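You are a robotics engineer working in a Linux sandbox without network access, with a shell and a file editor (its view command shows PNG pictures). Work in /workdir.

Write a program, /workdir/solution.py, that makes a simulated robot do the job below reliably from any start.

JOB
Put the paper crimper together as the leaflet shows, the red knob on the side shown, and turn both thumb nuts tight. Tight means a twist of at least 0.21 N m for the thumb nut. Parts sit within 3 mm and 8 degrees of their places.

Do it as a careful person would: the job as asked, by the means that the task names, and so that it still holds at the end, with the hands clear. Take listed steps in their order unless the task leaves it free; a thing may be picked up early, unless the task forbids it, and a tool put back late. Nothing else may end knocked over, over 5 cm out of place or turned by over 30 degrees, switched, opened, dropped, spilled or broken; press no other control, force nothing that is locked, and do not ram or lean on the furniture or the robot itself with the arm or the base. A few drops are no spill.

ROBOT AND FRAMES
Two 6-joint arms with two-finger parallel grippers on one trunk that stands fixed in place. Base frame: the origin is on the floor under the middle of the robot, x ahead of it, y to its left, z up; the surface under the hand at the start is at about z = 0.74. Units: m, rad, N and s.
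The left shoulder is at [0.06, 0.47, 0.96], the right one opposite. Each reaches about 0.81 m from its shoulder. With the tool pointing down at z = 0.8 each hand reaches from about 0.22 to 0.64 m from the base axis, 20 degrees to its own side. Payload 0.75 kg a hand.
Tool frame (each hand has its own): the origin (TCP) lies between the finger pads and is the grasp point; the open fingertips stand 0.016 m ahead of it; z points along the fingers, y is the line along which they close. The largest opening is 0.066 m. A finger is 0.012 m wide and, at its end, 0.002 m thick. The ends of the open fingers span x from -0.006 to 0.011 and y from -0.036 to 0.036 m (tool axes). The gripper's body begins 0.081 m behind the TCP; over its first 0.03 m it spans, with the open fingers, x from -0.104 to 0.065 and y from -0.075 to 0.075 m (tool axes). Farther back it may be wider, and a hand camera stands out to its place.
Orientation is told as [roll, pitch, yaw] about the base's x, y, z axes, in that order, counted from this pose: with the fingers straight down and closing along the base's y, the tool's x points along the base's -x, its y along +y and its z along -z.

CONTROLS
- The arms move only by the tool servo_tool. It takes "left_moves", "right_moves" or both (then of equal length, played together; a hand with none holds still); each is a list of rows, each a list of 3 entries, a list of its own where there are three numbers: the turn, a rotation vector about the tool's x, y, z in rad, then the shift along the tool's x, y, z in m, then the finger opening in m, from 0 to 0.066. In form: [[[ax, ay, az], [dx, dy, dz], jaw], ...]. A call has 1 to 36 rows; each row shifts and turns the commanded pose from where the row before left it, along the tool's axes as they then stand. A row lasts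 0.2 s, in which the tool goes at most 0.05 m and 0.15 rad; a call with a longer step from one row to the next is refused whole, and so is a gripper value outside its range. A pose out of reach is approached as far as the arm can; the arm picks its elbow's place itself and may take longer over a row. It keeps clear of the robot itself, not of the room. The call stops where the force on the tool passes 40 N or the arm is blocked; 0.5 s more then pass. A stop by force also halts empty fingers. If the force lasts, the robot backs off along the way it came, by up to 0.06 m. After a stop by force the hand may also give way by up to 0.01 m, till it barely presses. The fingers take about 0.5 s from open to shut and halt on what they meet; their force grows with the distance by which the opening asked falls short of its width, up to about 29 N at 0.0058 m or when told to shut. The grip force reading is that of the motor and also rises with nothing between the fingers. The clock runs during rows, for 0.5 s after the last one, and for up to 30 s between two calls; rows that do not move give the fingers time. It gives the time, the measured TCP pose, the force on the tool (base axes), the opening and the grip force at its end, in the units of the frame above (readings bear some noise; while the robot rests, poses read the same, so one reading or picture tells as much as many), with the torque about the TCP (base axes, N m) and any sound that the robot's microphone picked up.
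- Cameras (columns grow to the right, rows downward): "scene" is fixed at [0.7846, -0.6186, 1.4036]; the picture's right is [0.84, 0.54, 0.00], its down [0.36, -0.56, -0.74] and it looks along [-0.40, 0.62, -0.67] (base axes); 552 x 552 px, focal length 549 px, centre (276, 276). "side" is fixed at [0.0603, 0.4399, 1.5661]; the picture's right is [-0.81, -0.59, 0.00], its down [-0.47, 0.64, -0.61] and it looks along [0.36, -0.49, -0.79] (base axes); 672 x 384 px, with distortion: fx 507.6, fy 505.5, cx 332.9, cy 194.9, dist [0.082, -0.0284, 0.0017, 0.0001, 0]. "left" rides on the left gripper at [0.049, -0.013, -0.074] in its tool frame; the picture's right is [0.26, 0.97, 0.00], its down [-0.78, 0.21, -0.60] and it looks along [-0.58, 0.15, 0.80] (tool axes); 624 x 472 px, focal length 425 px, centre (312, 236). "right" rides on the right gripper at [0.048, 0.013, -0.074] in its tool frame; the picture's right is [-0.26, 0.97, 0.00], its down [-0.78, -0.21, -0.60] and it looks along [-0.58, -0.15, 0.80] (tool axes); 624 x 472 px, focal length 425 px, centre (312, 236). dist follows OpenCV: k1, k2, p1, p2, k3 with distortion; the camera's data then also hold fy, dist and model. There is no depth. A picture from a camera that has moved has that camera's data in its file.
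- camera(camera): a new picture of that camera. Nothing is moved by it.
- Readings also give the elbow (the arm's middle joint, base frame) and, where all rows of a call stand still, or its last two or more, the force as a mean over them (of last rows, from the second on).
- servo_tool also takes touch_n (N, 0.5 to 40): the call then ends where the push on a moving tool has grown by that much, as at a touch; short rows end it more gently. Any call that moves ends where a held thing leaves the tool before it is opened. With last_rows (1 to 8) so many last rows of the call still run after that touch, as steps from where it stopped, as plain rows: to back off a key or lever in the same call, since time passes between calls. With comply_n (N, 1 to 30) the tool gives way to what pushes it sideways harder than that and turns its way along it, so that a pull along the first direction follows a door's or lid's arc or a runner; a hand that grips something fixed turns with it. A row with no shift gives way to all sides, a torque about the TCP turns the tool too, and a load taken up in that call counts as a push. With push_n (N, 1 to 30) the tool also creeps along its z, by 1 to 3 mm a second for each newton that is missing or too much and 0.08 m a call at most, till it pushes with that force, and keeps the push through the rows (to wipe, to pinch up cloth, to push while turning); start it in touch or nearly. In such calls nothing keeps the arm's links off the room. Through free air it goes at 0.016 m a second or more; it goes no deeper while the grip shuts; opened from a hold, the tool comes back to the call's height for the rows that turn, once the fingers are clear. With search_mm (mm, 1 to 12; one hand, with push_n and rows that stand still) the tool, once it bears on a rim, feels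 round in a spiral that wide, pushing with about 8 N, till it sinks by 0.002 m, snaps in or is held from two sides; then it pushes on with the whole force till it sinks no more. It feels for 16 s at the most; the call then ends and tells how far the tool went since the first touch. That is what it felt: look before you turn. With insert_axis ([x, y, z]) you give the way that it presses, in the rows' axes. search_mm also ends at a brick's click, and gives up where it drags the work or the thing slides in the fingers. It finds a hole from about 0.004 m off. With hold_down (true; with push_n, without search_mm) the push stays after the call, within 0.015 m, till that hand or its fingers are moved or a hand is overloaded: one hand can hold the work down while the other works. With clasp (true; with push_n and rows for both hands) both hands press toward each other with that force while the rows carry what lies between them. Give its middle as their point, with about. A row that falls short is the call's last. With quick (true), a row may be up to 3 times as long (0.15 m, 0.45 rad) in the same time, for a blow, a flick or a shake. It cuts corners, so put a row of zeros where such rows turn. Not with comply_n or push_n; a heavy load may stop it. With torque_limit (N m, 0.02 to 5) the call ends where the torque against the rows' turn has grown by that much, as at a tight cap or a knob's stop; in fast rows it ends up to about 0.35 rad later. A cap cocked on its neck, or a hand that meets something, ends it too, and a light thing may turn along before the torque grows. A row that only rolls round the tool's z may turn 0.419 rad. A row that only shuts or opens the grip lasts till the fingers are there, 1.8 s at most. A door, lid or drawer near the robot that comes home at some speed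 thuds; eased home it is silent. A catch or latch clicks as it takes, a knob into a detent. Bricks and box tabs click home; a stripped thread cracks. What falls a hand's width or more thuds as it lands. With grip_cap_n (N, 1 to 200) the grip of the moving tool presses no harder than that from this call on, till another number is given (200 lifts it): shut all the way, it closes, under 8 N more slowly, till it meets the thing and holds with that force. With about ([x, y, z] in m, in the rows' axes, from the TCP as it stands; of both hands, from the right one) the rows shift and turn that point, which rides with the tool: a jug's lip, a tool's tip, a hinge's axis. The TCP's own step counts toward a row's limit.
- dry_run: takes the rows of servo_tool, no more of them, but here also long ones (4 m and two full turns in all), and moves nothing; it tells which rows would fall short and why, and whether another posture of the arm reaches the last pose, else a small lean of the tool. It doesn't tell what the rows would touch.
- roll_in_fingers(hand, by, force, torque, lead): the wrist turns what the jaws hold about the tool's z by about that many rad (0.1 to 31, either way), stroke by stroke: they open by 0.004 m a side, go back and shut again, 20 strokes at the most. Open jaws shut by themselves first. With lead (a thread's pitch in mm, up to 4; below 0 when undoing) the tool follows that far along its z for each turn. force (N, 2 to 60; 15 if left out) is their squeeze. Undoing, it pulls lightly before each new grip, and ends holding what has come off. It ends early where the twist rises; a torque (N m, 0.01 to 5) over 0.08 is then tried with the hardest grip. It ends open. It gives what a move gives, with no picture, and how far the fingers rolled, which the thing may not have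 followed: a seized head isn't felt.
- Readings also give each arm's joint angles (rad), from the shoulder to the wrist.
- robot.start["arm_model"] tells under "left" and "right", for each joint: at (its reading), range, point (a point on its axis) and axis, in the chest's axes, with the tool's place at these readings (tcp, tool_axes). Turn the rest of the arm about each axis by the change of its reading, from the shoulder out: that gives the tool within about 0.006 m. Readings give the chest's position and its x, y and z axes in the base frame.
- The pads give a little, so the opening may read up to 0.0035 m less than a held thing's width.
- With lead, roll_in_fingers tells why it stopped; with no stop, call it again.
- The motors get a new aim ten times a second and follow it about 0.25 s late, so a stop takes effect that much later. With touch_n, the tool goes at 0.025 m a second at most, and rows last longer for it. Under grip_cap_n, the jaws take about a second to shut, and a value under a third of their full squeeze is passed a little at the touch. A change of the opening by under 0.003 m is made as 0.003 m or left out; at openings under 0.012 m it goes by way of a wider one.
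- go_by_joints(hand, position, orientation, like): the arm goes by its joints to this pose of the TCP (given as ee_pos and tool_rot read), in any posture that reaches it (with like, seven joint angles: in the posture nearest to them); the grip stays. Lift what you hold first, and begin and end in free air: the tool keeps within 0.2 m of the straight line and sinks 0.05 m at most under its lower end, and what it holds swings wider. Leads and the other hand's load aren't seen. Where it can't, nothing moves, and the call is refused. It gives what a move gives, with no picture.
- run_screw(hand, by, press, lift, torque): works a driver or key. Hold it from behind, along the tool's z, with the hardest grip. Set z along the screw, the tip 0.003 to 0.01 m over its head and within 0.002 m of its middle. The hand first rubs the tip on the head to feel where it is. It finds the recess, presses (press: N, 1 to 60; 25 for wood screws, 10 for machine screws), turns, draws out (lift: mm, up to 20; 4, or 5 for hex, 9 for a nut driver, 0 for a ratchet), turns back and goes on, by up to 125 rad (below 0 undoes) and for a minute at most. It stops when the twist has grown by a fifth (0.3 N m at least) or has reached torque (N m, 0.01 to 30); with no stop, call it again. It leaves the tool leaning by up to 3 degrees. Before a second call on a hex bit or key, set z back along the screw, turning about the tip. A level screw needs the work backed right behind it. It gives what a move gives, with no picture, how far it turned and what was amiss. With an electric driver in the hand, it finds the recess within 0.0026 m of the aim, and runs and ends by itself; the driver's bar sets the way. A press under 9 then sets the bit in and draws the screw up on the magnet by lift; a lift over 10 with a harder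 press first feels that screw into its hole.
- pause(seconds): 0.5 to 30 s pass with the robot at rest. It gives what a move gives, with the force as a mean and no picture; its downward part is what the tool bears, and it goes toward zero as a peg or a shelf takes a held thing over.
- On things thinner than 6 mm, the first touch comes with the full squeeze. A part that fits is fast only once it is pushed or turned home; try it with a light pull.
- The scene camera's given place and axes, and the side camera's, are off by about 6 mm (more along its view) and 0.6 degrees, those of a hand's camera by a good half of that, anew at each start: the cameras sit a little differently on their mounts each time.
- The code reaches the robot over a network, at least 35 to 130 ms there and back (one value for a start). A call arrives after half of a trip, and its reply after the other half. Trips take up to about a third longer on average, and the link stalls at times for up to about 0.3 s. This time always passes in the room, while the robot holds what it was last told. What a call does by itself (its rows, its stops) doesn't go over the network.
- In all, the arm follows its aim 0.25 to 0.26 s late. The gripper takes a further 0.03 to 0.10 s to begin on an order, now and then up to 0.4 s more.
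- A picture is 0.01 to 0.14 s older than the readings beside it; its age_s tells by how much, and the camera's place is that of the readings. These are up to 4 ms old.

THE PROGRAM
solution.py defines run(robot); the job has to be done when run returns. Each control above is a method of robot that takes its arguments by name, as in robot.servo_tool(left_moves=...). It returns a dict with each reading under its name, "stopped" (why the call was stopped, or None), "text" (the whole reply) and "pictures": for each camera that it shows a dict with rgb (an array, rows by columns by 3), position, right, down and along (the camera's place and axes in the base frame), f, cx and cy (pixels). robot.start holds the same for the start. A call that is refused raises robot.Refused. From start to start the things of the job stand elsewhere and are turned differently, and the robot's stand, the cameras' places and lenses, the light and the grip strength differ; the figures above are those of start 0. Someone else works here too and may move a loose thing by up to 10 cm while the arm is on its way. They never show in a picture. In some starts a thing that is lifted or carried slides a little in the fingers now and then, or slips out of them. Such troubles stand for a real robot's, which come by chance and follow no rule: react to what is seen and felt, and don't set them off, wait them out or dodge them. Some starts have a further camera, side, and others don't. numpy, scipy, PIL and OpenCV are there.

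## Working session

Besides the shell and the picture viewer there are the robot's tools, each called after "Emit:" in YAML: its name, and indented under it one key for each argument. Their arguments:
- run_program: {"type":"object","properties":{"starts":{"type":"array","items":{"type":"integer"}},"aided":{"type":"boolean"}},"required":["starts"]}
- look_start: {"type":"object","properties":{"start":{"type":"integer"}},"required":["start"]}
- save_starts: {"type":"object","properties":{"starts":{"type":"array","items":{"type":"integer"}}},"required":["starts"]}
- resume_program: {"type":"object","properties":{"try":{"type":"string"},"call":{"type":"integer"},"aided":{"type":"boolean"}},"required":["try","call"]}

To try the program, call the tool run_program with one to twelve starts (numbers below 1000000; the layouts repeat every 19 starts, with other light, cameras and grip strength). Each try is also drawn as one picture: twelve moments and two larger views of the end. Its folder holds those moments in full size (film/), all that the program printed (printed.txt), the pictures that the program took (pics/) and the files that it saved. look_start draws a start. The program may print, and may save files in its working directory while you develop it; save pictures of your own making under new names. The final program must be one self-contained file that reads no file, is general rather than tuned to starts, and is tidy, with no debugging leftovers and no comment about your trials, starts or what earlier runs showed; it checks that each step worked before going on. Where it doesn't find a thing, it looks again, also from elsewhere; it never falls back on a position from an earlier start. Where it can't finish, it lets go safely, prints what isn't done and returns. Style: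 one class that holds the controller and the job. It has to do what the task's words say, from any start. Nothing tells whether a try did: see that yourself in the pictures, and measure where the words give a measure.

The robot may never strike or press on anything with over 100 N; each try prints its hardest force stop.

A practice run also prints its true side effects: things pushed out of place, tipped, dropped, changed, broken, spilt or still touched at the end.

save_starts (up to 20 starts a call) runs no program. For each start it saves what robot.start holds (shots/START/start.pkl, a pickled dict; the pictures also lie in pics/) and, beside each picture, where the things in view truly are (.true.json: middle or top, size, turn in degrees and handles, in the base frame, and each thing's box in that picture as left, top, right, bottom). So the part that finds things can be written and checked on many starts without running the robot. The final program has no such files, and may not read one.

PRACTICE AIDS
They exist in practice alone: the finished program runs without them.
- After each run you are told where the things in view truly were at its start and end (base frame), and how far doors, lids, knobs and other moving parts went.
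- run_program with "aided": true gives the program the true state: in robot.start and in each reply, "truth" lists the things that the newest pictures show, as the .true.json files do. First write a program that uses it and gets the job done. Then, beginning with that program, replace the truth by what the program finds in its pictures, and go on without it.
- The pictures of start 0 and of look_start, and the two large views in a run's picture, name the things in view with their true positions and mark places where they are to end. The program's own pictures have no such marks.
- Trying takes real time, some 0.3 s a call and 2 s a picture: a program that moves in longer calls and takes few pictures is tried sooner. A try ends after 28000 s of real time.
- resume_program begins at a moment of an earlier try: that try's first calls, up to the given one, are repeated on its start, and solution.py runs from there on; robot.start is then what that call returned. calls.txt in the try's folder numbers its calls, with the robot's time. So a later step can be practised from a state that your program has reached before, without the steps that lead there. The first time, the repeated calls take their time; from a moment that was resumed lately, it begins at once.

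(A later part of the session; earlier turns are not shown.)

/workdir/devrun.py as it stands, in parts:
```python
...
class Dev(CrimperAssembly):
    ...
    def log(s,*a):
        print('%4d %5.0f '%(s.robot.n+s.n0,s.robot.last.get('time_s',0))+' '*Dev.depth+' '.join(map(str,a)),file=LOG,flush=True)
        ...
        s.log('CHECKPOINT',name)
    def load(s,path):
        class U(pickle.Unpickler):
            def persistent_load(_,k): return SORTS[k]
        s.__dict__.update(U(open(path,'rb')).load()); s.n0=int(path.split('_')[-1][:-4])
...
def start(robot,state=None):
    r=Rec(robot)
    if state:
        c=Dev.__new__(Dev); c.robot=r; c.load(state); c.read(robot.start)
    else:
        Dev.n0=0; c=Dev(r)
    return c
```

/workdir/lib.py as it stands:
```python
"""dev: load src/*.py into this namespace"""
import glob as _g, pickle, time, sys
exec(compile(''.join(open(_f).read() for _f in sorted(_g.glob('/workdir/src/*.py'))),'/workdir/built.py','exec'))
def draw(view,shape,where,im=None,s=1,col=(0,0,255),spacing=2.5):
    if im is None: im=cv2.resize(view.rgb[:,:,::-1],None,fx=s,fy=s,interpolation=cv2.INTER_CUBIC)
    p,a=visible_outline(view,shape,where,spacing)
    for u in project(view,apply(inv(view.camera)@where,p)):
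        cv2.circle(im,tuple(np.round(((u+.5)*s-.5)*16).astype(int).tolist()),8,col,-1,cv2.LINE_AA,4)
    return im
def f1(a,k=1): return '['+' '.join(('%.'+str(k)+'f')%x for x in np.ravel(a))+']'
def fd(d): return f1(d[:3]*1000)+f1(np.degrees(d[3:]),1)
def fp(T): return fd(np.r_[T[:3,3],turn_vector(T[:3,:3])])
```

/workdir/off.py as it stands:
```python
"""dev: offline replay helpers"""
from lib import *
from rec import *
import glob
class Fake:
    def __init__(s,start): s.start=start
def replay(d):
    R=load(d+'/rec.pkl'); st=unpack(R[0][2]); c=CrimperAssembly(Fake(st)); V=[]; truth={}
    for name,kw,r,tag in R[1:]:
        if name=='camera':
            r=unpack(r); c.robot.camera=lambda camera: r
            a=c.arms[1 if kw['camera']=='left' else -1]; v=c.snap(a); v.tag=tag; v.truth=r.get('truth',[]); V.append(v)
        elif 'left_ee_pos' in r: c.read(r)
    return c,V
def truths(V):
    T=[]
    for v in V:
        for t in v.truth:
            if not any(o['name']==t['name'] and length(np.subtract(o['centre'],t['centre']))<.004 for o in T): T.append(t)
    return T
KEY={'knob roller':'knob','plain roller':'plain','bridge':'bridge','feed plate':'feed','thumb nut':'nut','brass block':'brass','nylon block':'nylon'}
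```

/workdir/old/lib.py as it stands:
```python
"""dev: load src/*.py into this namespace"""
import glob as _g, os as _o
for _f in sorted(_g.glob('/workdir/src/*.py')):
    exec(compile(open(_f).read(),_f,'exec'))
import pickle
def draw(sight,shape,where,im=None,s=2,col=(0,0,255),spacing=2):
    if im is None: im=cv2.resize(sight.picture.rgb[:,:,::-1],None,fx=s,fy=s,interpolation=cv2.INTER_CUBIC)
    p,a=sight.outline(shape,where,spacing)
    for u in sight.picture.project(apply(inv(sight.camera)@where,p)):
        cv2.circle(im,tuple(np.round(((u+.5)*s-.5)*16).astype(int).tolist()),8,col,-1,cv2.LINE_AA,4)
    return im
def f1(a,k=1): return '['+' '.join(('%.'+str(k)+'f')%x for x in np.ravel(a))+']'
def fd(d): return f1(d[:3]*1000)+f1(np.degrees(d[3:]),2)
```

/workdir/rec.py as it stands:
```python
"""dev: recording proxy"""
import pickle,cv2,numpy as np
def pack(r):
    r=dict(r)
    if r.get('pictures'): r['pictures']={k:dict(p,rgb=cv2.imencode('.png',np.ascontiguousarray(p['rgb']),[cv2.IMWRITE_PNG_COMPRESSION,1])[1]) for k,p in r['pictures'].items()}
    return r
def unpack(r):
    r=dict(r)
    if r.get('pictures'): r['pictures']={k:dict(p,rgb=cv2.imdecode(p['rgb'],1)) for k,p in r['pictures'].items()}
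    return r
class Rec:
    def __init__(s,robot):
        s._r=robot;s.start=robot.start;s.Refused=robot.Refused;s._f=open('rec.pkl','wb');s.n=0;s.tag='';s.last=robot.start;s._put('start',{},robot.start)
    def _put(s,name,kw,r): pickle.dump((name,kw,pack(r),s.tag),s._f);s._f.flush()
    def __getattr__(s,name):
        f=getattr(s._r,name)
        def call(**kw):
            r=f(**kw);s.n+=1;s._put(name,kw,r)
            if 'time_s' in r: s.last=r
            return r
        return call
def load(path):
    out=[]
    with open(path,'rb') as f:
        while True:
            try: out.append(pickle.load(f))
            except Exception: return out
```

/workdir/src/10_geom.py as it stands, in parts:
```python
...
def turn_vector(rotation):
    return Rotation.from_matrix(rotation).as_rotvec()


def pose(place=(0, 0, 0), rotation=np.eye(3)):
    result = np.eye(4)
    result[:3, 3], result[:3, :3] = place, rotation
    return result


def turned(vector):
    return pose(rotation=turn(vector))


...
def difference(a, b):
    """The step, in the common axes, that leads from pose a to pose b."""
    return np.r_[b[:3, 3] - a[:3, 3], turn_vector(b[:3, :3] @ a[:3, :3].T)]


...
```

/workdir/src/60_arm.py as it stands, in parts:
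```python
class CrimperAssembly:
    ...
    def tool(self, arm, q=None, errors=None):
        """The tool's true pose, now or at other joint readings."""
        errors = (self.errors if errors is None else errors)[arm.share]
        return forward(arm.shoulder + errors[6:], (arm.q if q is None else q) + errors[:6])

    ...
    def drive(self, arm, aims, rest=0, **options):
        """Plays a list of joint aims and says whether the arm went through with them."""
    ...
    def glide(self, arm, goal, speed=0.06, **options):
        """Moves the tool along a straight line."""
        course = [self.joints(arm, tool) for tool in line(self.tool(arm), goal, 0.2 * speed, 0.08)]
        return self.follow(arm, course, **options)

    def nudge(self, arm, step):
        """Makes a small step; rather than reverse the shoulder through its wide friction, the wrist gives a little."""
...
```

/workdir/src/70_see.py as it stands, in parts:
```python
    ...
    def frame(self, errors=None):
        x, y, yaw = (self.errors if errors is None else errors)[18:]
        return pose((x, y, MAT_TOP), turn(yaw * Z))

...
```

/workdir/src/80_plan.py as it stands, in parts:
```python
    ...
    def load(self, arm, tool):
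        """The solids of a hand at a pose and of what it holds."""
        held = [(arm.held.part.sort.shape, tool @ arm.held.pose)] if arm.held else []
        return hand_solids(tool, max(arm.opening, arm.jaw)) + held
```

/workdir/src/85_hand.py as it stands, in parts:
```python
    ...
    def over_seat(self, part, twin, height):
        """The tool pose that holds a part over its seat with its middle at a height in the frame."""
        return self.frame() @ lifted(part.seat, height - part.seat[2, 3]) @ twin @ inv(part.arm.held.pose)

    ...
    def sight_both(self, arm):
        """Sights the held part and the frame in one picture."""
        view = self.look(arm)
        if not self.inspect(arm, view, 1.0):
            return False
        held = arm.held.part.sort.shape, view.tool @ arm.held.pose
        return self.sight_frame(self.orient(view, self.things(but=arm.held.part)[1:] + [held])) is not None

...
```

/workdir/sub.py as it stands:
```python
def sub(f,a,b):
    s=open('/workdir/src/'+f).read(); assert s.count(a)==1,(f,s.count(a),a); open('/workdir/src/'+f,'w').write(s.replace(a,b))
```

Emit:
run_program:
  starts: [6,3]
  aided: true

```text
start 6: the program crashed; ended at 39 s after 24 calls; force stops 0; side effects: none; picture: runs/014_start6/film.png
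truly, at the start (base frame, m): roller with red knob middle [0.519, -0.3, 0.777], turned -90.0 degrees; plain roller middle [0.604, -0.285, 0.777], turned -90.0 degrees; brass spacer block middle [0.332, -0.039, 0.758], turned -100.0 degrees; nylon pressure block middle [0.334, -0.118, 0.757], turned 180.0 degrees; brass spacer block middle [0.363, -0.282, 0.758], turned -43.0 degrees; nylon pressure block middle [0.349, 0.13, 0.757], turned -60.0 degrees; crimper bridge middle [0.6, 0.235, 0.761], turned -90.0 degrees; feed plate middle [0.505, 0.285, 0.762], turned -90.0 degrees; thumb nut middle [0.353, 0.347, 0.756], turned -125.0 degrees; thumb nut middle [0.385, -0.382, 0.756], turned -8.0 degrees; crimper frame middle [0.518, -0.025, 0.808], turned -90.0 degrees; crimper project board middle [0.5, -0.025, 0.759], turned -90.0 degrees
truly, at the end (base frame, m): roller with red knob middle [0.519, -0.3, 0.777], turned -90.0 degrees; plain roller middle [0.604, -0.285, 0.777], turned -90.0 degrees; brass spacer block middle [0.332, -0.039, 0.758], turned -100.0 degrees; nylon pressure block middle [0.334, -0.118, 0.757], turned 180.0 degrees; brass spacer block middle [0.363, -0.282, 0.758], turned -43.0 degrees; nylon pressure block middle [0.349, 0.13, 0.757], turned -60.0 degrees; crimper bridge middle [0.6, 0.235, 0.761], turned -90.0 degrees; feed plate middle [0.505, 0.285, 0.762], turned -90.0 degrees; thumb nut middle [0.353, 0.347, 0.756], turned -125.0 degrees; thumb nut middle [0.385, -0.382, 0.756], turned -8.0 degrees
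Traceback (most recent call last):
  File "solution.py", line 6, in run
    a=c.draw_frame(c.work_spot()); c.log(fp(c.frame())); c.park(a); c.save('drawn')
  File "/workdir/devrun.py", line 44, in g
    try: r=f(s,*a,**k)
           ~^^^^^^^^^^
  File "/workdir/built.py", line 1110, in draw_frame
  File "/workdir/devrun.py", line 44, in g
    try: r=f(s,*a,**k)
           ~^^^^^^^^^^
  File "/workdir/built.py", line 918, in travel
  File "/workdir/built.py", line 918, in <genexpr>
TypeError: Dev.load() takes 2 positional arguments but 3 were given

start 3: the program crashed; ended at 41 s after 24 calls; force stops 0; side effects: none; picture: runs/014_start3/film.png
truly, at the start (base frame, m): roller with red knob middle [0.469, -0.2, 0.777], turned -90.0 degrees; plain roller middle [0.554, -0.185, 0.777], turned -90.0 degrees; brass spacer block middle [0.291, 0.18, 0.758], turned -27.0 degrees; nylon pressure block middle [0.321, 0.231, 0.757], turned -64.0 degrees; brass spacer block middle [0.305, -0.019, 0.758], turned 119.0 degrees; nylon pressure block middle [0.287, 0.092, 0.757], turned -24.0 degrees; crimper bridge middle [0.55, 0.335, 0.761], turned -90.0 degrees; feed plate middle [0.455, 0.385, 0.762], turned -90.0 degrees; thumb nut middle [0.343, 0.441, 0.756], turned -95.0 degrees; thumb nut middle [0.324, -0.31, 0.756], turned -17.0 degrees; crimper frame middle [0.467, 0.075, 0.808], turned -90.0 degrees; crimper project board middle [0.45, 0.075, 0.759], turned -90.0 degrees
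truly, at the end (base frame, m): roller with red knob middle [0.469, -0.2, 0.777], turned -90.0 degrees; plain roller middle [0.554, -0.185, 0.777], turned -90.0 degrees; brass spacer block middle [0.291, 0.18, 0.758], turned -27.0 degrees; nylon pressure block middle [0.321, 0.231, 0.757], turned -64.0 degrees; brass spacer block middle [0.305, -0.019, 0.758], turned 119.0 degrees; nylon pressure block middle [0.287, 0.092, 0.757], turned -24.0 degrees; crimper bridge middle [0.55, 0.335, 0.761], turned -90.0 degrees; feed plate middle [0.455, 0.385, 0.762], turned -90.0 degrees; thumb nut middle [0.343, 0.441, 0.756], turned -95.0 degrees; thumb nut middle [0.324, -0.31, 0.756], turned -17.0 degrees
Traceback (most recent call last):
  File "solution.py", line 6, in run
    a=c.draw_frame(c.work_spot()); c.log(fp(c.frame())); c.park(a); c.save('drawn')
  File "/workdir/devrun.py", line 44, in g
    try: r=f(s,*a,**k)
           ~^^^^^^^^^^
  File "/workdir/built.py", line 1110, in draw_frame
  File "/workdir/devrun.py", line 44, in g
    try: r=f(s,*a,**k)
           ~^^^^^^^^^^
  File "/workdir/built.py", line 918, in travel
  File "/workdir/built.py", line 918, in <genexpr>
TypeError: Dev.load() takes 2 positional arguments but 3 were given
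```

```bash
cd /workdir; sed -i 's/def load(s,path)/def restore(s,path)/; s/c.load(state)/c.restore(state)/' devrun.py; cat runs/014_start6/log.txt | cut -c1-150; wc -l src/*
```

```text
   3     5 glide l [240 340 980] -> True [-0.2 -3.7 -0.4][0.0 -0.1 -0.1]
   5     7 glide l [240 100 980] -> True [5.6 2.3 3.0][-0.0 0.1 -0.1]
   7    10 glide l [360 170 950] -> True [-0.2 0.6 0.9][0.1 -0.1 -0.3]
   9    12 glide l [420 400 970] -> True [2.6 0.1 1.5][0.0 -0.1 0.0]
  11    14 glide l [450 240 960] -> True [-1.1 1.5 -0.6][-0.0 -0.1 -0.0]
  13    19 glide l [240 420 1000] -> True [0.1 -0.6 -5.2][0.5 1.7 0.3]
  13    19 sight_frame  [536 -36 755] -> m0.91 n525 [0.0 0.3 6.5][-0.6 -2.3 0.0] 
  13    19 sight_frame  -> None 
  13    19 sight_frame  -> m0.93 n275 [5.7 -2.5 1.7][-0.1 -0.3 0.1] 
  13    19 sight_frame  -> m0.89 n630 [0.2 1.2 -0.1][-0.0 -0.0 0.0] 
  13    19 sight_frame  -> m0.85 n321 [2.4 0.4 1.2][-0.0 -0.0 0.0] 
  13    19 sight_frame  -> m0.91 n523 [-1.8 -1.3 -0.5][-0.0 0.0 -0.1] 
  14    26 glide r [240 -340 980] -> True [1.9 3.5 -0.3][-0.2 0.1 0.3]
  16    28 glide r [240 -100 980] -> True [2.9 -1.2 4.6][0.2 -0.1 -0.1]
  18    30 glide r [360 -170 950] -> True [0.4 -1.0 -3.1][-0.3 0.0 0.4]
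  20    33 glide r [420 -400 970] -> True [1.1 -1.7 0.3][-0.1 0.2 0.0]
  22    34 glide r [450 -240 960] -> True [0.5 0.1 -2.4][-0.0 -0.1 0.2]
  24    40 glide r [240 -420 1000] -> True [-1.0 -1.7 -4.7][-0.4 1.5 0.1]
  24    40 sight_frame  [531 -22 750] -> m0.83 n643 [5.8 6.2 0.7][1.2 1.8 -0.5] 
  24    40 sight_frame  -> None 
  24    40 sight_frame  -> m0.86 n294 [1.2 0.2 1.7][-0.1 -0.2 -0.0] 
  24    40 sight_frame  -> m0.76 n644 [0.4 -0.4 0.2][0.0 -0.0 -0.0] 
  24    40 sight_frame  -> m0.77 n400 [-0.6 1.4 1.2][0.1 0.0 0.0] 
  24    40 sight_frame  -> m0.81 n644 [-0.4 -0.1 -0.8][-0.0 0.1 0.0] 
  24    40 CHECKPOINT survey
  24    40 [533.1 -20.1 749.0][0.0 0.0 0.8]
  24    40 >draw_frame [435 -15 749]
   15 src/00_head.py
   95 src/10_geom.py
   94 src/20_shape.py
  148 src/30_fit.py
   78 src/35_colour.py
  129 src/40_parts.py
   36 src/50_kin.py
   99 src/60_arm.py
   77 src/70_see.py
   84 src/75_find.py
   71 src/80_plan.py
  124 src/85_hand.py
   76 src/90_job.py
 1126 total
```

Emit:
run_program:
  starts: [6,3]
  aided: true

```text
start 6: the program ran to its end; ended at 110 s after 50 calls; force stops 0; side effects: crimper table is still touched; crimper table does not stay where it was left; picture: runs/015_start6/film.png
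truly, at the start (base frame, m): roller with red knob middle [0.519, -0.3, 0.777], turned -90.0 degrees; plain roller middle [0.604, -0.285, 0.777], turned -90.0 degrees; brass spacer block middle [0.332, -0.039, 0.758], turned -100.0 degrees; nylon pressure block middle [0.334, -0.118, 0.757], turned 180.0 degrees; brass spacer block middle [0.363, -0.282, 0.758], turned -43.0 degrees; nylon pressure block middle [0.349, 0.13, 0.757], turned -60.0 degrees; crimper bridge middle [0.6, 0.235, 0.761], turned -90.0 degrees; feed plate middle [0.505, 0.285, 0.762], turned -90.0 degrees; thumb nut middle [0.353, 0.347, 0.756], turned -125.0 degrees; thumb nut middle [0.385, -0.382, 0.756], turned -8.0 degrees; crimper frame middle [0.518, -0.025, 0.808], turned -90.0 degrees; crimper project board middle [0.5, -0.025, 0.759], turned -90.0 degrees
truly, at the end (base frame, m): roller with red knob middle [0.519, -0.3, 0.777], turned -90.0 degrees; plain roller middle [0.604, -0.285, 0.777], turned -90.0 degrees; brass spacer block middle [0.332, -0.039, 0.758], turned -100.0 degrees; nylon pressure block middle [0.334, -0.118, 0.757], turned 180.0 degrees; brass spacer block middle [0.363, -0.282, 0.758], turned -43.0 degrees; nylon pressure block middle [0.349, 0.13, 0.757], turned -60.0 degrees; crimper bridge middle [0.6, 0.235, 0.761], turned -90.0 degrees; feed plate middle [0.387, -0.019, 0.816], turned -91.0 degrees; thumb nut middle [0.353, 0.347, 0.756], turned -125.0 degrees; thumb nut middle [0.385, -0.382, 0.756], turned -8.0 degrees; crimper frame middle [0.43, -0.04, 0.808], turned -118.0 degrees; crimper project board middle [0.5, -0.025, 0.759], turned -90.0 degrees; crimper leaflet middle [0.837, -0.023, 0.873], turned -93.0 degrees

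start 3: the program ran to its end; ended at 127 s after 70 calls; force stops 0; side effects: crimper table is still touched; crimper table does not stay where it was left; picture: runs/015_start3/film.png
truly, at the start (base frame, m): roller with red knob middle [0.469, -0.2, 0.777], turned -90.0 degrees; plain roller middle [0.554, -0.185, 0.777], turned -90.0 degrees; brass spacer block middle [0.291, 0.18, 0.758], turned -27.0 degrees; nylon pressure block middle [0.321, 0.231, 0.757], turned -64.0 degrees; brass spacer block middle [0.305, -0.019, 0.758], turned 119.0 degrees; nylon pressure block middle [0.287, 0.092, 0.757], turned -24.0 degrees; crimper bridge middle [0.55, 0.335, 0.761], turned -90.0 degrees; feed plate middle [0.455, 0.385, 0.762], turned -90.0 degrees; thumb nut middle [0.343, 0.441, 0.756], turned -95.0 degrees; thumb nut middle [0.324, -0.31, 0.756], turned -17.0 degrees; crimper frame middle [0.467, 0.075, 0.808], turned -90.0 degrees; crimper project board middle [0.45, 0.075, 0.759], turned -90.0 degrees
truly, at the end (base frame, m): roller with red knob middle [0.469, -0.2, 0.777], turned -90.0 degrees; plain roller middle [0.554, -0.185, 0.777], turned -90.0 degrees; brass spacer block middle [0.291, 0.18, 0.758], turned -27.0 degrees; nylon pressure block middle [0.321, 0.231, 0.757], turned -64.0 degrees; brass spacer block middle [0.305, -0.019, 0.758], turned 119.0 degrees; nylon pressure block middle [0.287, 0.092, 0.757], turned -24.0 degrees; crimper bridge middle [0.55, 0.335, 0.761], turned -90.0 degrees; feed plate middle [0.354, -0.001, 0.803], turned -85.0 degrees; thumb nut middle [0.343, 0.441, 0.756], turned -95.0 degrees; thumb nut middle [0.324, -0.31, 0.756], turned -17.0 degrees; crimper frame middle [0.39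, 0.003, 0.808], turned -85.0 degrees; crimper project board middle [0.45, 0.075, 0.759], turned -90.0 degrees
```

```bash
cd /workdir; for s in 6 3; do sed -n '/CHECKPOINT survey/,$p' runs/015_start$s/log.txt | cut -c1-150; done
```

```text
  24    38 CHECKPOINT survey
  24    38 [533.1 -20.6 749.0][0.0 0.0 0.8]
  24    38 >draw_frame [435 -15 749]
  25    74  travel r [469 -52 856] -> True [-1.1 -0.6 1.8][-0.0 0.0 -0.1]
  26    74  sight_frame  -> m0.77 n419 [0.4 -1.6 0.3][-0.1 0.0 -0.3] 
  27    76  glide r [476 -52 787] -> True [-2.9 -2.4 -7.8][-0.8 0.7 -0.3]
  30    78  settle r [476 -52 787] 0.0015 -> False [0.4 2.4 1.6][0.6 -0.3 0.2]
  31    79  set_jaw r 0 -> True 13.7
  32    82  glide r [376 -46 785] -> True [-13.0 8.2 0.3][-0.2 0.9 1.2]
  33    82  sight_frame  -> None 
  34    84  glide r [376 -46 784] -> True [-0.2 2.5 0.2][0.2 -0.3 0.5]
  35    84  sight_frame  -> None 
  36    86   set_jaw r 0.0197 -> True 19.9
  37    88   glide r [366 -46 854] -> True [11.0 -4.6 5.6][0.4 -0.5 -1.3]
  37    88  let_go r 0.0700 -> None 
  38    88  sight_frame  -> None 
  38    88 draw_frame [435 -15 749] -> r 
  38    88 [435.2 -18.1 749.0][0.0 0.0 -0.5]
  39    94 travel r [240 -420 1000] -> True [0.2 0.7 -6.9][-0.6 1.9 -0.1]
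  39    94 CHECKPOINT drawn
  39    94 >approach l feed.l  
  39    94  plan l feed.l   -> plan c0.02 lean 5>5 at [499 290 761] 
  40    97  travel l [498 280 832] -> True [1.8 -1.4 1.9][-0.2 -0.3 -0.2]
  41    97  relocate feed.l  -> True [498.8 289.3 761.5][0.6 0.1 0.9]
  41    97  plan l feed.l   -> plan c0.02 lean 4>5 at [499 289 761] 
  42   100  glide l [499 288 792] -> True [-0.2 -1.0 0.6][-0.3 0.0 0.2]
  43   100  relocate feed.l  -> True [499.0 288.9 761.0][0.2 0.1 1.0]
  43   100 approach l feed.l   -> plan c0.02 lean 4>5 at [499 289 761] 
  43   100 >take l feed.l plan c0.02 lean 4>5 at [499 289 761]
  44   101  glide l [499 286 773] -> True [2.5 -2.7 2.8][-0.3 -0.9 0.1]
  45   102  settle l [499 286 773] 0.0012 -> True [0.4 0.2 1.4][-0.0 -0.6 0.2]
  46   103  set_jaw l 0 -> True 41.0
  47   104  glide l [499 285 807] -> True [1.3 -0.8 3.4][-0.2 -0.2 0.3]
  48   104  inspect l  2.5000 -> True [4.8 -0.0 10.2][-124.6 -125.4 5.1]
  48   104 take l feed.l plan c0.02 lean 4>5 at [499 289 761] -> True 
  49   110 travel l [381 -22 827] -> True [-4.2 -1.8 2.5][-0.2 0.1 -0.5]
  50   110  inspect l  1.0000 -> True [4.7 0.0 10.4][-124.9 -125.6 5.3]
  50   110  sight_frame  -> None 
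  50   110 line_up feed.l [0 0 0] -> False 
  24    40 CHECKPOINT survey
  24    40 [484.9 73.1 749.0][0.0 0.0 -0.4]
  24    40 >draw_frame [415 5 749]
  25    75  travel l [428 45 857] -> True [-0.1 -3.1 0.7][-0.5 -0.3 -0.3]
  26    75  sight_frame  -> m0.82 n934 [0.7 0.7 -0.0][0.0 0.0 -0.0] 
  27    77  glide l [434 43 787] -> True [-0.8 0.8 -0.3][0.2 0.3 0.2]
  27    77  settle l [434 43 787] 0.0015 -> True [-0.8 0.8 -0.3][0.2 0.3 0.2]
  28    78  set_jaw l 0 -> True 13.5
  29    81  glide l [365 -27 787] -> True [-20.9 -16.8 0.2][-0.8 0.4 -1.7]
  30    81  sight_frame  -> m0.79 n495 [-1.5 2.6 0.4][-0.0 -0.0 3.4] 
  31    83  glide l [364 -28 787] -> True [1.4 1.7 0.2][-0.3 0.7 0.6]
  32    83  sight_frame  -> m0.78 n514 [-2.6 3.7 -0.0][0.0 0.0 5.1] 
  33    85   set_jaw l 0.0198 -> True 19.7
  34    87   glide l [356 -27 856] -> True [18.6 11.0 7.7][0.2 -0.8 1.8]
  34    87  let_go l 0.0700 -> None 
  35    87  sight_frame  -> m0.80 n652 [-4.5 -3.2 0.0][-0.0 0.0 0.4] 
  35    87 draw_frame [415 5 749] -> l 
  35    87 [408.0 3.5 749.0][0.0 0.0 4.9]
  36    92 travel l [240 420 1000] -> True [1.1 0.9 -8.1][0.4 2.5 0.1]
  36    92 CHECKPOINT drawn
  36    92 >approach l feed.l  
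  36    92  plan l feed.l   -> plan c0.00 lean 2>0 at [459 383 761] 
  37    96  travel l [456 378 833] -> True [-2.0 -6.4 0.0][-0.1 -0.1 0.0]
  38    96  relocate feed.l  -> True [456.6 383.8 760.4][0.3 0.1 -0.3]
  38    96  plan l feed.l   -> plan c-0.01 lean 0>0 at [457 384 760] 
  39    98  glide l [457 380 787] -> True [-3.3 -1.1 -2.5][0.1 1.0 -0.3]
  40    98  relocate feed.l  -> True [456.7 383.8 759.4][0.2 0.3 -0.3]
  40    98 approach l feed.l   -> plan c-0.01 lean 0>0 at [457 384 760] 
  40    98 >take l feed.l plan c-0.01 lean 0>0 at [457 384 760]
  41   100  glide l [457 380 771] -> True [0.3 -1.1 -1.7][0.1 -0.2 0.2]
  41   100  settle l [457 380 771] 0.0012 -> True [0.3 -1.1 -1.7][0.1 -0.2 0.2]
  42   101  set_jaw l 0 -> True 40.8
  43   102  glide l [456 381 807] -> True [0.9 0.1 0.4][0.0 -0.2 0.0]
  44   102  inspect l  2.5000 -> True [3.7 -0.0 11.9][-127.4 -127.2 0.0]
  44   102 take l feed.l plan c-0.01 lean 0>0 at [457 384 760] -> True 
  45   109 travel l [355 -5 829] -> True [0.0 1.4 -0.1][-0.1 0.1 -0.1]
  46   109  inspect l  1.0000 -> True [3.7 -0.0 12.0][127.2 127.2 0.4]
  46   109  sight_frame  -> m0.94 n164 [-1.0 0.1 -0.6][0.1 0.0 -0.1] 
  49   111  settle l [354 -5 822] 0.0003 -> False [-0.6 -0.0 -1.1][-0.1 -0.1 0.1]
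  50   111  inspect l  1.0000 -> True [3.7 -0.0 12.0][127.2 127.2 0.4]
  50   111  sight_frame  -> m0.96 n141 [0.0 -0.0 0.4][-0.0 -0.0 0.0] 
  53   114  settle l [354 -5 820] 0.0003 -> False [-0.5 -1.4 1.1][-0.3 0.0 0.0]
  54   114  inspect l  1.0000 -> True [3.7 -0.0 12.0][127.2 127.2 0.3]
  54   114  sight_frame  -> m0.84 n170 [0.0 0.2 -0.3][0.0 0.0 0.0] 
  57   117  settle l [354 -5 819] 0.0003 -> False [0.1 0.1 1.1][-0.0 -0.1 -0.1]
  58   117  inspect l  1.0000 -> True [3.7 -0.0 12.0][127.2 127.2 0.4]
  58   117  sight_frame  -> m0.97 n119 [0.1 -0.3 0.3][-0.0 -0.0 -0.0] 
  61   120  settle l [354 -5 819] 0.0003 -> False [-0.5 -0.4 -0.6][-0.1 -0.0 0.0]
  62   120  inspect l  1.0000 -> True [3.7 -0.0 12.0][127.2 127.2 0.4]
  62   120  sight_frame  -> m0.97 n144 [0.2 -0.1 0.0][-0.0 -0.0 -0.0] 
  65   123  settle l [354 -5 819] 0.0003 -> False [-0.8 0.6 -0.5][0.0 0.1 -0.0]
  66   123  inspect l  1.0000 -> True [3.7 -0.0 12.0][127.2 127.2 0.4]
  66   123  sight_frame  -> m0.97 n140 [-0.3 0.2 -0.2][0.0 0.0 -0.0] 
  69   126  settle l [354 -5 819] 0.0003 -> False [-0.1 0.3 -0.3][-0.0 -0.1 0.0]
  69   126 line_up feed.l [0 0 0] -> True 
  69   126 CHECKPOINT lined
  70   127  glide l [354 -5 807] -> True [-0.9 0.4 -5.9][0.1 0.3 -0.0]
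  70   127 lower feed.l [0 0 0] -> False 
```

View /workdir/runs/015_start6/film.png

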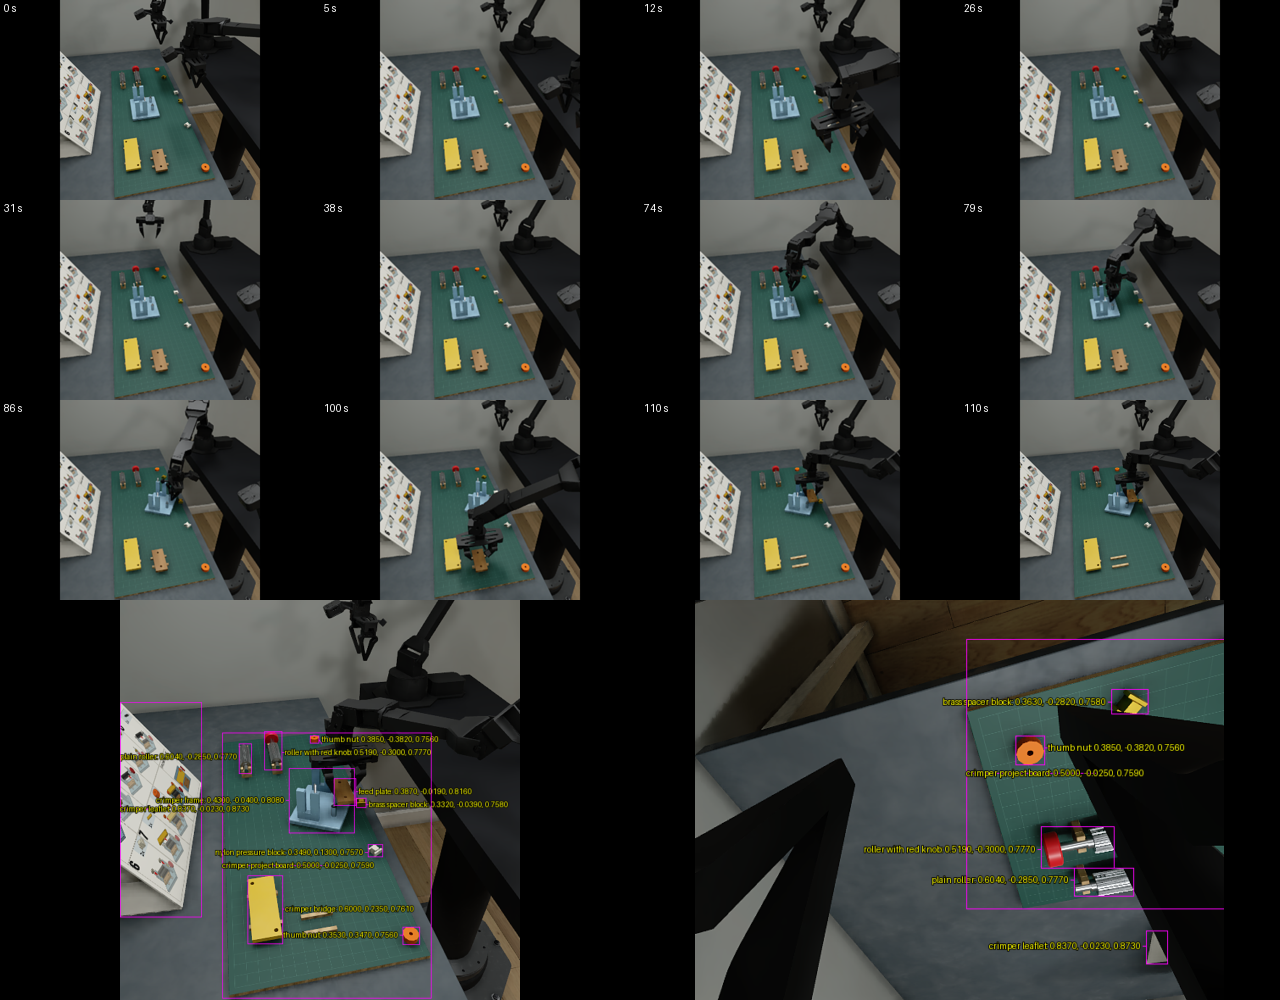

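```bash
cd /workdir
tail -3 runs/015_start3/calls.txt | cut -c1-200
cat > solution.py <<'E'
import sys; sys.path.insert(0,'/workdir')
from devrun import *
def run(robot):
    c=start(robot,'/workdir/runs/015_start3/state_69.pkl'); p=c.parts[0];a=p.arm;tw=np.eye(4)
    if (c.over_seat(p,tw,.05)[:3,0]@c.tool(a)[:3,0])<0: tw=turned(np.pi*Z)
    def st(t): c.log(t,fd(difference(c.frame()@p.seat@tw,c.tool(a)@a.held.pose)),f1(c.robot.last[a.name+'_wrist_force']),f1((a.q-a.aim)*1000,0))
    st('start')
    c.glide(a,c.over_seat(p,tw,.045),speed=.025); st('down'); c.sight_both(a); st('seen')
    for d in ((1.5,0),(-3,0),(1.5,1.5),(0,-3),(0,1.5)):
        c.nudge(a,np.r_[np.array(d)*MM,0,0,0,0]); st(str(d))
    c.sight_both(a); st('seen')
    c.drive(a,[],rest=3,push_n=6,search_mm=3); c.log(c.robot.last['text']); st('search')
    c.sight_both(a); st('seen')
E
```

```text
68 124.7 s servo_tool
69 125.6 s servo_tool
70 126.6 s servo_tool
```

Emit:
resume_program:
  try: "015_start3"
  call: 69
  aided: true

```text
start 3: the program ran to its end; ended at 150 s after 10 calls; force stops 0; side effects: crimper table is still touched; picture: runs/016_start3/film.png
truly, at the start (base frame, m): roller with red knob middle [0.469, -0.2, 0.777], turned -90.0 degrees; plain roller middle [0.554, -0.185, 0.777], turned -90.0 degrees; brass spacer block middle [0.291, 0.18, 0.758], turned -27.0 degrees; nylon pressure block middle [0.321, 0.231, 0.757], turned -64.0 degrees; brass spacer block middle [0.305, -0.019, 0.758], turned 119.0 degrees; nylon pressure block middle [0.287, 0.092, 0.757], turned -24.0 degrees; crimper bridge middle [0.55, 0.335, 0.761], turned -90.0 degrees; feed plate middle [0.455, 0.385, 0.762], turned -90.0 degrees; thumb nut middle [0.343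, 0.441, 0.756], turned -95.0 degrees; thumb nut middle [0.324, -0.31, 0.756], turned -17.0 degrees; crimper frame middle [0.467, 0.075, 0.808], turned -90.0 degrees; crimper project board middle [0.45, 0.075, 0.759], turned -90.0 degrees
truly, at the end (base frame, m): roller with red knob middle [0.469, -0.2, 0.777], turned -90.0 degrees; plain roller middle [0.554, -0.185, 0.777], turned -90.0 degrees; brass spacer block middle [0.291, 0.18, 0.758], turned -27.0 degrees; nylon pressure block middle [0.321, 0.231, 0.757], turned -64.0 degrees; brass spacer block middle [0.305, -0.019, 0.758], turned 119.0 degrees; nylon pressure block middle [0.287, 0.092, 0.757], turned -24.0 degrees; crimper bridge middle [0.55, 0.335, 0.761], turned -90.0 degrees; feed plate middle [0.352, 0.0, 0.797], turned -85.0 degrees; thumb nut middle [0.343, 0.441, 0.756], turned -95.0 degrees; thumb nut middle [0.324, -0.31, 0.756], turned -17.0 degrees; crimper frame middle [0.389, 0.003, 0.808], turned -85.0 degrees; crimper project board middle [0.45, 0.075, 0.759], turned -90.0 degrees
```

```bash
cd /workdir; d=$(ls -d runs/* | tail -1); echo $d; cut -c1-250 $d/log.txt; ls $d/pics | tail
```

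```text
runs/016_start3
  69   126 start [-0.0 -0.4 12.9][0.0 0.1 0.1] [3.7 -4.3 1.7] [2 15 6 -2 0 -2]
  70   127 glide l [354 -5 806] -> True [-0.8 0.2 -6.7][0.2 0.3 -0.1]
  70   127 down [0.9 -0.3 5.8][-0.2 -0.3 0.1] [2.0 -2.9 2.2] [2 3 1 1 6 -3]
  71   127 inspect l  1.0000 -> True [3.7 -0.0 12.0][127.3 127.2 0.3]
  71   127 sight_frame  -> m0.96 n141 [-0.1 -0.1 0.2][-0.0 0.0 -0.0] 
  71   127 seen [0.5 -1.3 5.5][-0.1 -0.3 0.1] [2.0 -2.9 2.2] [-0 8 -8 1 12 -5]
  72   128 (1.5, 0) [1.6 -0.4 3.2][0.0 -0.2 0.1] [-10.4 16.8 0.5] [-3 11 14 0 10 -1]
  73   129 (-3, 0) [1.6 -0.3 3.1][0.1 -0.2 0.2] [0.7 2.0 0.4] [7 12 13 1 -9 5]
  74   130 (1.5, 1.5) [0.8 1.0 2.9][0.3 0.2 0.1] [-4.2 5.5 -0.1] [-5 11 14 -4 -6 -1]
  75   131 (0, -3) [1.4 -0.4 5.7][0.4 0.4 0.0] [-4.8 10.2 1.8] [6 11 6 -5 11 6]
  76   132 (0, 1.5) [1.4 -0.3 5.6][0.7 0.3 0.1] [-7.9 12.1 -0.3] [3 13 2 -1 9 1]
  77   132 inspect l  1.0000 -> True [3.7 -0.0 12.0][127.2 127.2 0.3]
  77   132 sight_frame  -> m0.95 n144 [0.1 0.1 0.1][-0.0 0.0 0.0] 
  77   132 seen [0.9 -1.2 5.6][0.7 0.2 0.0] [-7.9 12.1 -0.3] [1 15 -2 0 11 0]
  78   150 time_s: 149.7
left_ee_pos: [0.354, -0.0025, 0.8078]
left_tool_rot: [0.023, 0.014, -1.48]
left_wrist_force: [12.3, -14.8, 6.6]
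left_mean force: [-0.98, 1.22, 8.2]
left_wrist_torque: [0.27, 0.2, 0.07]
left_opening: 0.0408
left_grasp_force: 33.1
left_joint angles: [1.025, 0.899, 0.0, 0.986, -0.028, 1.26, -0.45]
left_elbow: [0.2011, 0.2381, 1.1]
right_ee_pos: [0.2368, -0.4217, 1.0053]
right_tool_rot: [0.011, -0.025, -0.001]
right_wrist_force: [0.0, -0.3, 0.0]
right_mean force: [0.47, 0.05, -0.13]
right_wrist_torque: [0.01, -0.05, 0.01]
right_opening: 0.0659
right_grasp_force: 0.0
right_joint angles: [0.264, -0.599, 0.0, 2.292, 0.003, 1.422, 0.264]
right_elbow: [-0.0561, -0.501, 1.241]
left joints allow a turn about the tool's z of: [2.618, -3.491]
the left tool went since the first touch: [-0.0021, 0.0015, -0.0014]
chest position: [0.0001, 0.0001, 0.96]
chest axes: [[1.0, 0.0, 0.0], [0.0, 1.0, 0.0001], [0.0, -0.0001, 1.0]]
  78   150 search [-0.4 1.0 -1.3][-0.1 -0.9 -0.1] [12.3 -14.8 6.6] [-2 -9 68 9 -57 -4]
  79   150 inspect l  1.0000 -> True [4.1 0.0 10.7][-127.0 -127.3 -0.4]
  79   150 sight_frame  -> m0.90 n153 [-0.6 -0.1 -0.2][0.0 0.0 -0.1] 
  79   150 seen [-0.6 0.8 0.3][0.1 -0.6 -0.3] [12.3 -14.8 6.6] [-4 -6 62 9 -52 -5]
086_left.json
086_left.png
093_left.json
093_left.png
096_left.json
096_left.png
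```

```bash
cd /workdir; cat > t.py <<'E'
from off import *
for d in ['runs/015_start3','runs/015_start6','runs/013_start4']:
    R=load(d+'/rec.pkl'); last=R[0][2]
    def T(r,h): return pose(r[h+'_ee_pos'],Rotation.from_euler('xyz',r[h+'_tool_rot']).as_matrix()@DOWN)
    def C(p): return pose(p['position'],Rotation.from_matrix(np.c_[p['right'],p['down'],p['along']]).as_matrix())
    M={h:inv(T(last,h))@C(last['pictures'][h]) for h in('left','right')}
    E={'left':[],'right':[]}
    for name,kw,r,tag in R[1:]:
        if name=='camera':
            h=kw['camera']; t=C(r['pictures'][h])@inv(M[h]); E[h].append(difference(np.eye(4),inv(T(last,h))@t))
        elif 'left_ee_pos' in r: last=r
    for h in E:
        e=np.array(E[h]); print(d,h,len(e),'mean',f1(e.mean(0)*1000,2),'sd',f1(e.std(0)*1000,2))
    if d.endswith('t3'):
        for e in E['left']: print(f1(e*1000,2))
E
./py t.py
```

```text
runs/015_start3 left 18 mean [-0.75 -0.43 -0.07 0.62 0.47 -0.05] sd [0.52 0.21 0.30 0.63 1.04 1.03]
runs/015_start3 right 5 mean [-0.03 -0.07 0.07 1.10 0.62 -1.03] sd [0.44 1.18 0.23 1.34 0.44 1.02]
[0.05 -0.94 -0.01 1.63 -1.79 2.41]
[0.10 -0.51 -0.32 1.38 1.44 -0.41]
[-0.55 -0.10 0.18 1.37 -1.65 -0.07]
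[-0.03 -0.36 0.12 -0.04 0.59 0.08]
[-1.72 0.01 0.03 0.58 1.88 1.44]
[-0.29 -0.29 -0.13 0.73 0.40 -0.58]
[-0.23 -0.26 -0.24 -0.08 0.24 0.25]
[-0.42 -0.49 -0.05 -0.28 1.20 1.23]
[-0.57 -0.37 -0.74 0.16 -0.13 0.24]
[-1.28 -0.46 -0.06 0.97 1.45 -1.81]
[-1.34 -0.34 0.68 1.62 0.65 0.19]
[-0.88 -0.53 -0.49 -0.18 0.86 -0.88]
[-1.21 -0.64 0.25 1.41 0.20 0.75]
[-1.07 -0.59 -0.33 -0.08 -0.21 -1.09]
[-0.64 -0.55 0.03 0.34 2.40 -0.62]
[-1.12 -0.33 -0.11 0.55 -0.30 -0.37]
[-1.30 -0.33 -0.01 0.30 0.73 -1.71]
[-0.91 -0.70 0.02 0.81 0.45 0.02]
runs/015_start6 left 9 mean [-0.60 -0.86 0.00 -0.51 0.06 1.34] sd [0.42 0.33 0.13 1.23 0.70 0.42]
runs/015_start6 right 9 mean [0.25 -0.27 0.06 -0.60 1.15 0.11] sd [0.65 0.57 0.11 1.09 1.18 0.84]
runs/013_start4 left 7 mean [0.18 -0.91 -0.02 -0.23 0.96 0.22] sd [0.50 0.36 0.14 2.32 1.15 0.37]
runs/013_start4 right 7 mean [0.26 -0.13 0.13 -0.43 2.00 -1.77] sd [0.52 0.57 0.28 0.80 1.18 1.17]
```

```bash
cd /workdir; cat > t.py <<'E'
from off import *
def T(r,h): return pose(r[h+'_ee_pos'],Rotation.from_euler('xyz',r[h+'_tool_rot']).as_matrix()@DOWN)
def C(p): return pose(p['position'],Rotation.from_matrix(np.c_[p['right'],p['down'],p['along']]).as_matrix())
S={'left':[],'right':[]};P={'left':[],'right':[]}
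v=lambda M:np.r_[M[:3,3],turn_vector(M[:3,:3])]
for d in sorted(glob.glob('runs/013_start*')):
    R=load(d+'/rec.pkl'); last=R[0][2]
    for h in S: S[h].append(v(inv(T(last,h))@C(last['pictures'][h])))
    for name,kw,r,tag in R[1:]:
        if name=='camera': h=kw['camera']; P[h].append(v(inv(T(last,h))@C(r['pictures'][h])))
        elif 'left_ee_pos' in r: last=r
for h in S:
    for n,A in(('start',S),('later',P)): print(h,n,f1(np.mean(A[h],0)*1000,2),f1(np.std(A[h],0)*1000,2))
R=load('runs/015_start3/rec.pkl')
for name,kw,r,tag in R[40:72]:
    if name!='camera': print(r['time_s'],r['right_ee_pos'],r['right_tool_rot'],r['right_joint angles'])
E
./py t.py
```

```text
left start [48.38 -12.59 -73.54 -544.21 -418.67 1264.40] [1.09 0.73 0.90 0.61 1.05 1.03]
left later [48.53 -12.73 -73.43 -543.46 -418.91 1265.02] [1.08 0.84 0.93 1.28 1.35 1.48]
right start [48.61 12.77 -74.44 -448.20 -582.92 1759.43] [0.51 0.35 0.12 0.85 0.98 1.19]
right later [48.71 12.82 -74.40 -448.27 -582.16 1759.06] [0.53 0.60 0.23 1.44 1.48 1.57]
99.7 [0.2369, -0.4217, 1.0046] [0.009, -0.023, 0.0] [0.264, -0.595, 0.0, 2.292, 0.003, 1.422, 0.262]
101.2 [0.2369, -0.4217, 1.0046] [0.009, -0.023, 0.0] [0.264, -0.595, 0.0, 2.292, 0.003, 1.422, 0.262]
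102.5 [0.2368, -0.4217, 1.0048] [0.009, -0.023, -0.002] [0.264, -0.595, 0.0, 2.292, 0.003, 1.422, 0.262]
108.6 [0.2368, -0.4217, 1.0049] [0.009, -0.023, -0.002] [0.264, -0.595, 0.0, 2.292, 0.003, 1.422, 0.262]
109.7 [0.2368, -0.4217, 1.0049] [0.011, -0.023, -0.002] [0.264, -0.595, 0.0, 2.292, 0.003, 1.422, 0.262]
110.6 [0.2368, -0.4217, 1.0049] [0.011, -0.023, -0.002] [0.264, -0.597, 0.0, 2.292, 0.003, 1.422, 0.262]
111.4 [0.2368, -0.4217, 1.0049] [0.011, -0.023, -0.002] [0.264, -0.597, 0.0, 2.292, 0.003, 1.422, 0.262]
112.6 [0.2368, -0.4217, 1.0049] [0.011, -0.023, -0.002] [0.264, -0.597, 0.0, 2.292, 0.003, 1.422, 0.262]
113.4 [0.2368, -0.4217, 1.0049] [0.011, -0.023, -0.002] [0.264, -0.597, 0.0, 2.292, 0.003, 1.422, 0.262]
114.3 [0.2368, -0.4217, 1.0049] [0.011, -0.023, -0.002] [0.264, -0.597, 0.0, 2.292, 0.003, 1.422, 0.262]
115.4 [0.2368, -0.4217, 1.0049] [0.011, -0.023, -0.002] [0.264, -0.597, 0.0, 2.292, 0.003, 1.422, 0.262]
116.2 [0.2368, -0.4217, 1.0049] [0.011, -0.023, -0.002] [0.264, -0.597, 0.0, 2.292, 0.003, 1.422, 0.262]
117.1 [0.2368, -0.4217, 1.005] [0.011, -0.023, -0.002] [0.264, -0.597, 0.0, 2.292, 0.003, 1.422, 0.264]
118.2 [0.2368, -0.4217, 1.005] [0.011, -0.023, -0.002] [0.264, -0.597, 0.0, 2.292, 0.003, 1.422, 0.264]
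119.0 [0.2368, -0.4217, 1.005] [0.011, -0.023, -0.002] [0.264, -0.597, 0.0, 2.292, 0.003, 1.422, 0.264]
119.9 [0.2368, -0.4217, 1.005] [0.011, -0.023, -0.002] [0.264, -0.597, 0.0, 2.292, 0.003, 1.422, 0.264]
121.0 [0.2368, -0.4217, 1.005] [0.011, -0.023, -0.002] [0.264, -0.597, 0.0, 2.292, 0.003, 1.422, 0.264]
121.8 [0.2368, -0.4217, 1.005] [0.011, -0.024, -0.002] [0.264, -0.597, 0.0, 2.292, 0.003, 1.422, 0.264]
122.7 [0.2368, -0.4217, 1.005] [0.011, -0.024, -0.002] [0.264, -0.597, 0.0, 2.292, 0.003, 1.422, 0.264]
123.9 [0.2368, -0.4217, 1.005] [0.011, -0.024, -0.002] [0.264, -0.597, 0.0, 2.292, 0.003, 1.422, 0.264]
124.7 [0.2368, -0.4217, 1.005] [0.011, -0.024, -0.002] [0.264, -0.597, 0.0, 2.292, 0.003, 1.422, 0.264]
125.6 [0.2368, -0.4217, 1.005] [0.011, -0.024, -0.002] [0.264, -0.597, 0.0, 2.292, 0.003, 1.422, 0.264]
126.6 [0.2368, -0.4217, 1.005] [0.011, -0.024, -0.002] [0.264, -0.597, 0.0, 2.292, 0.003, 1.422, 0.264]
```

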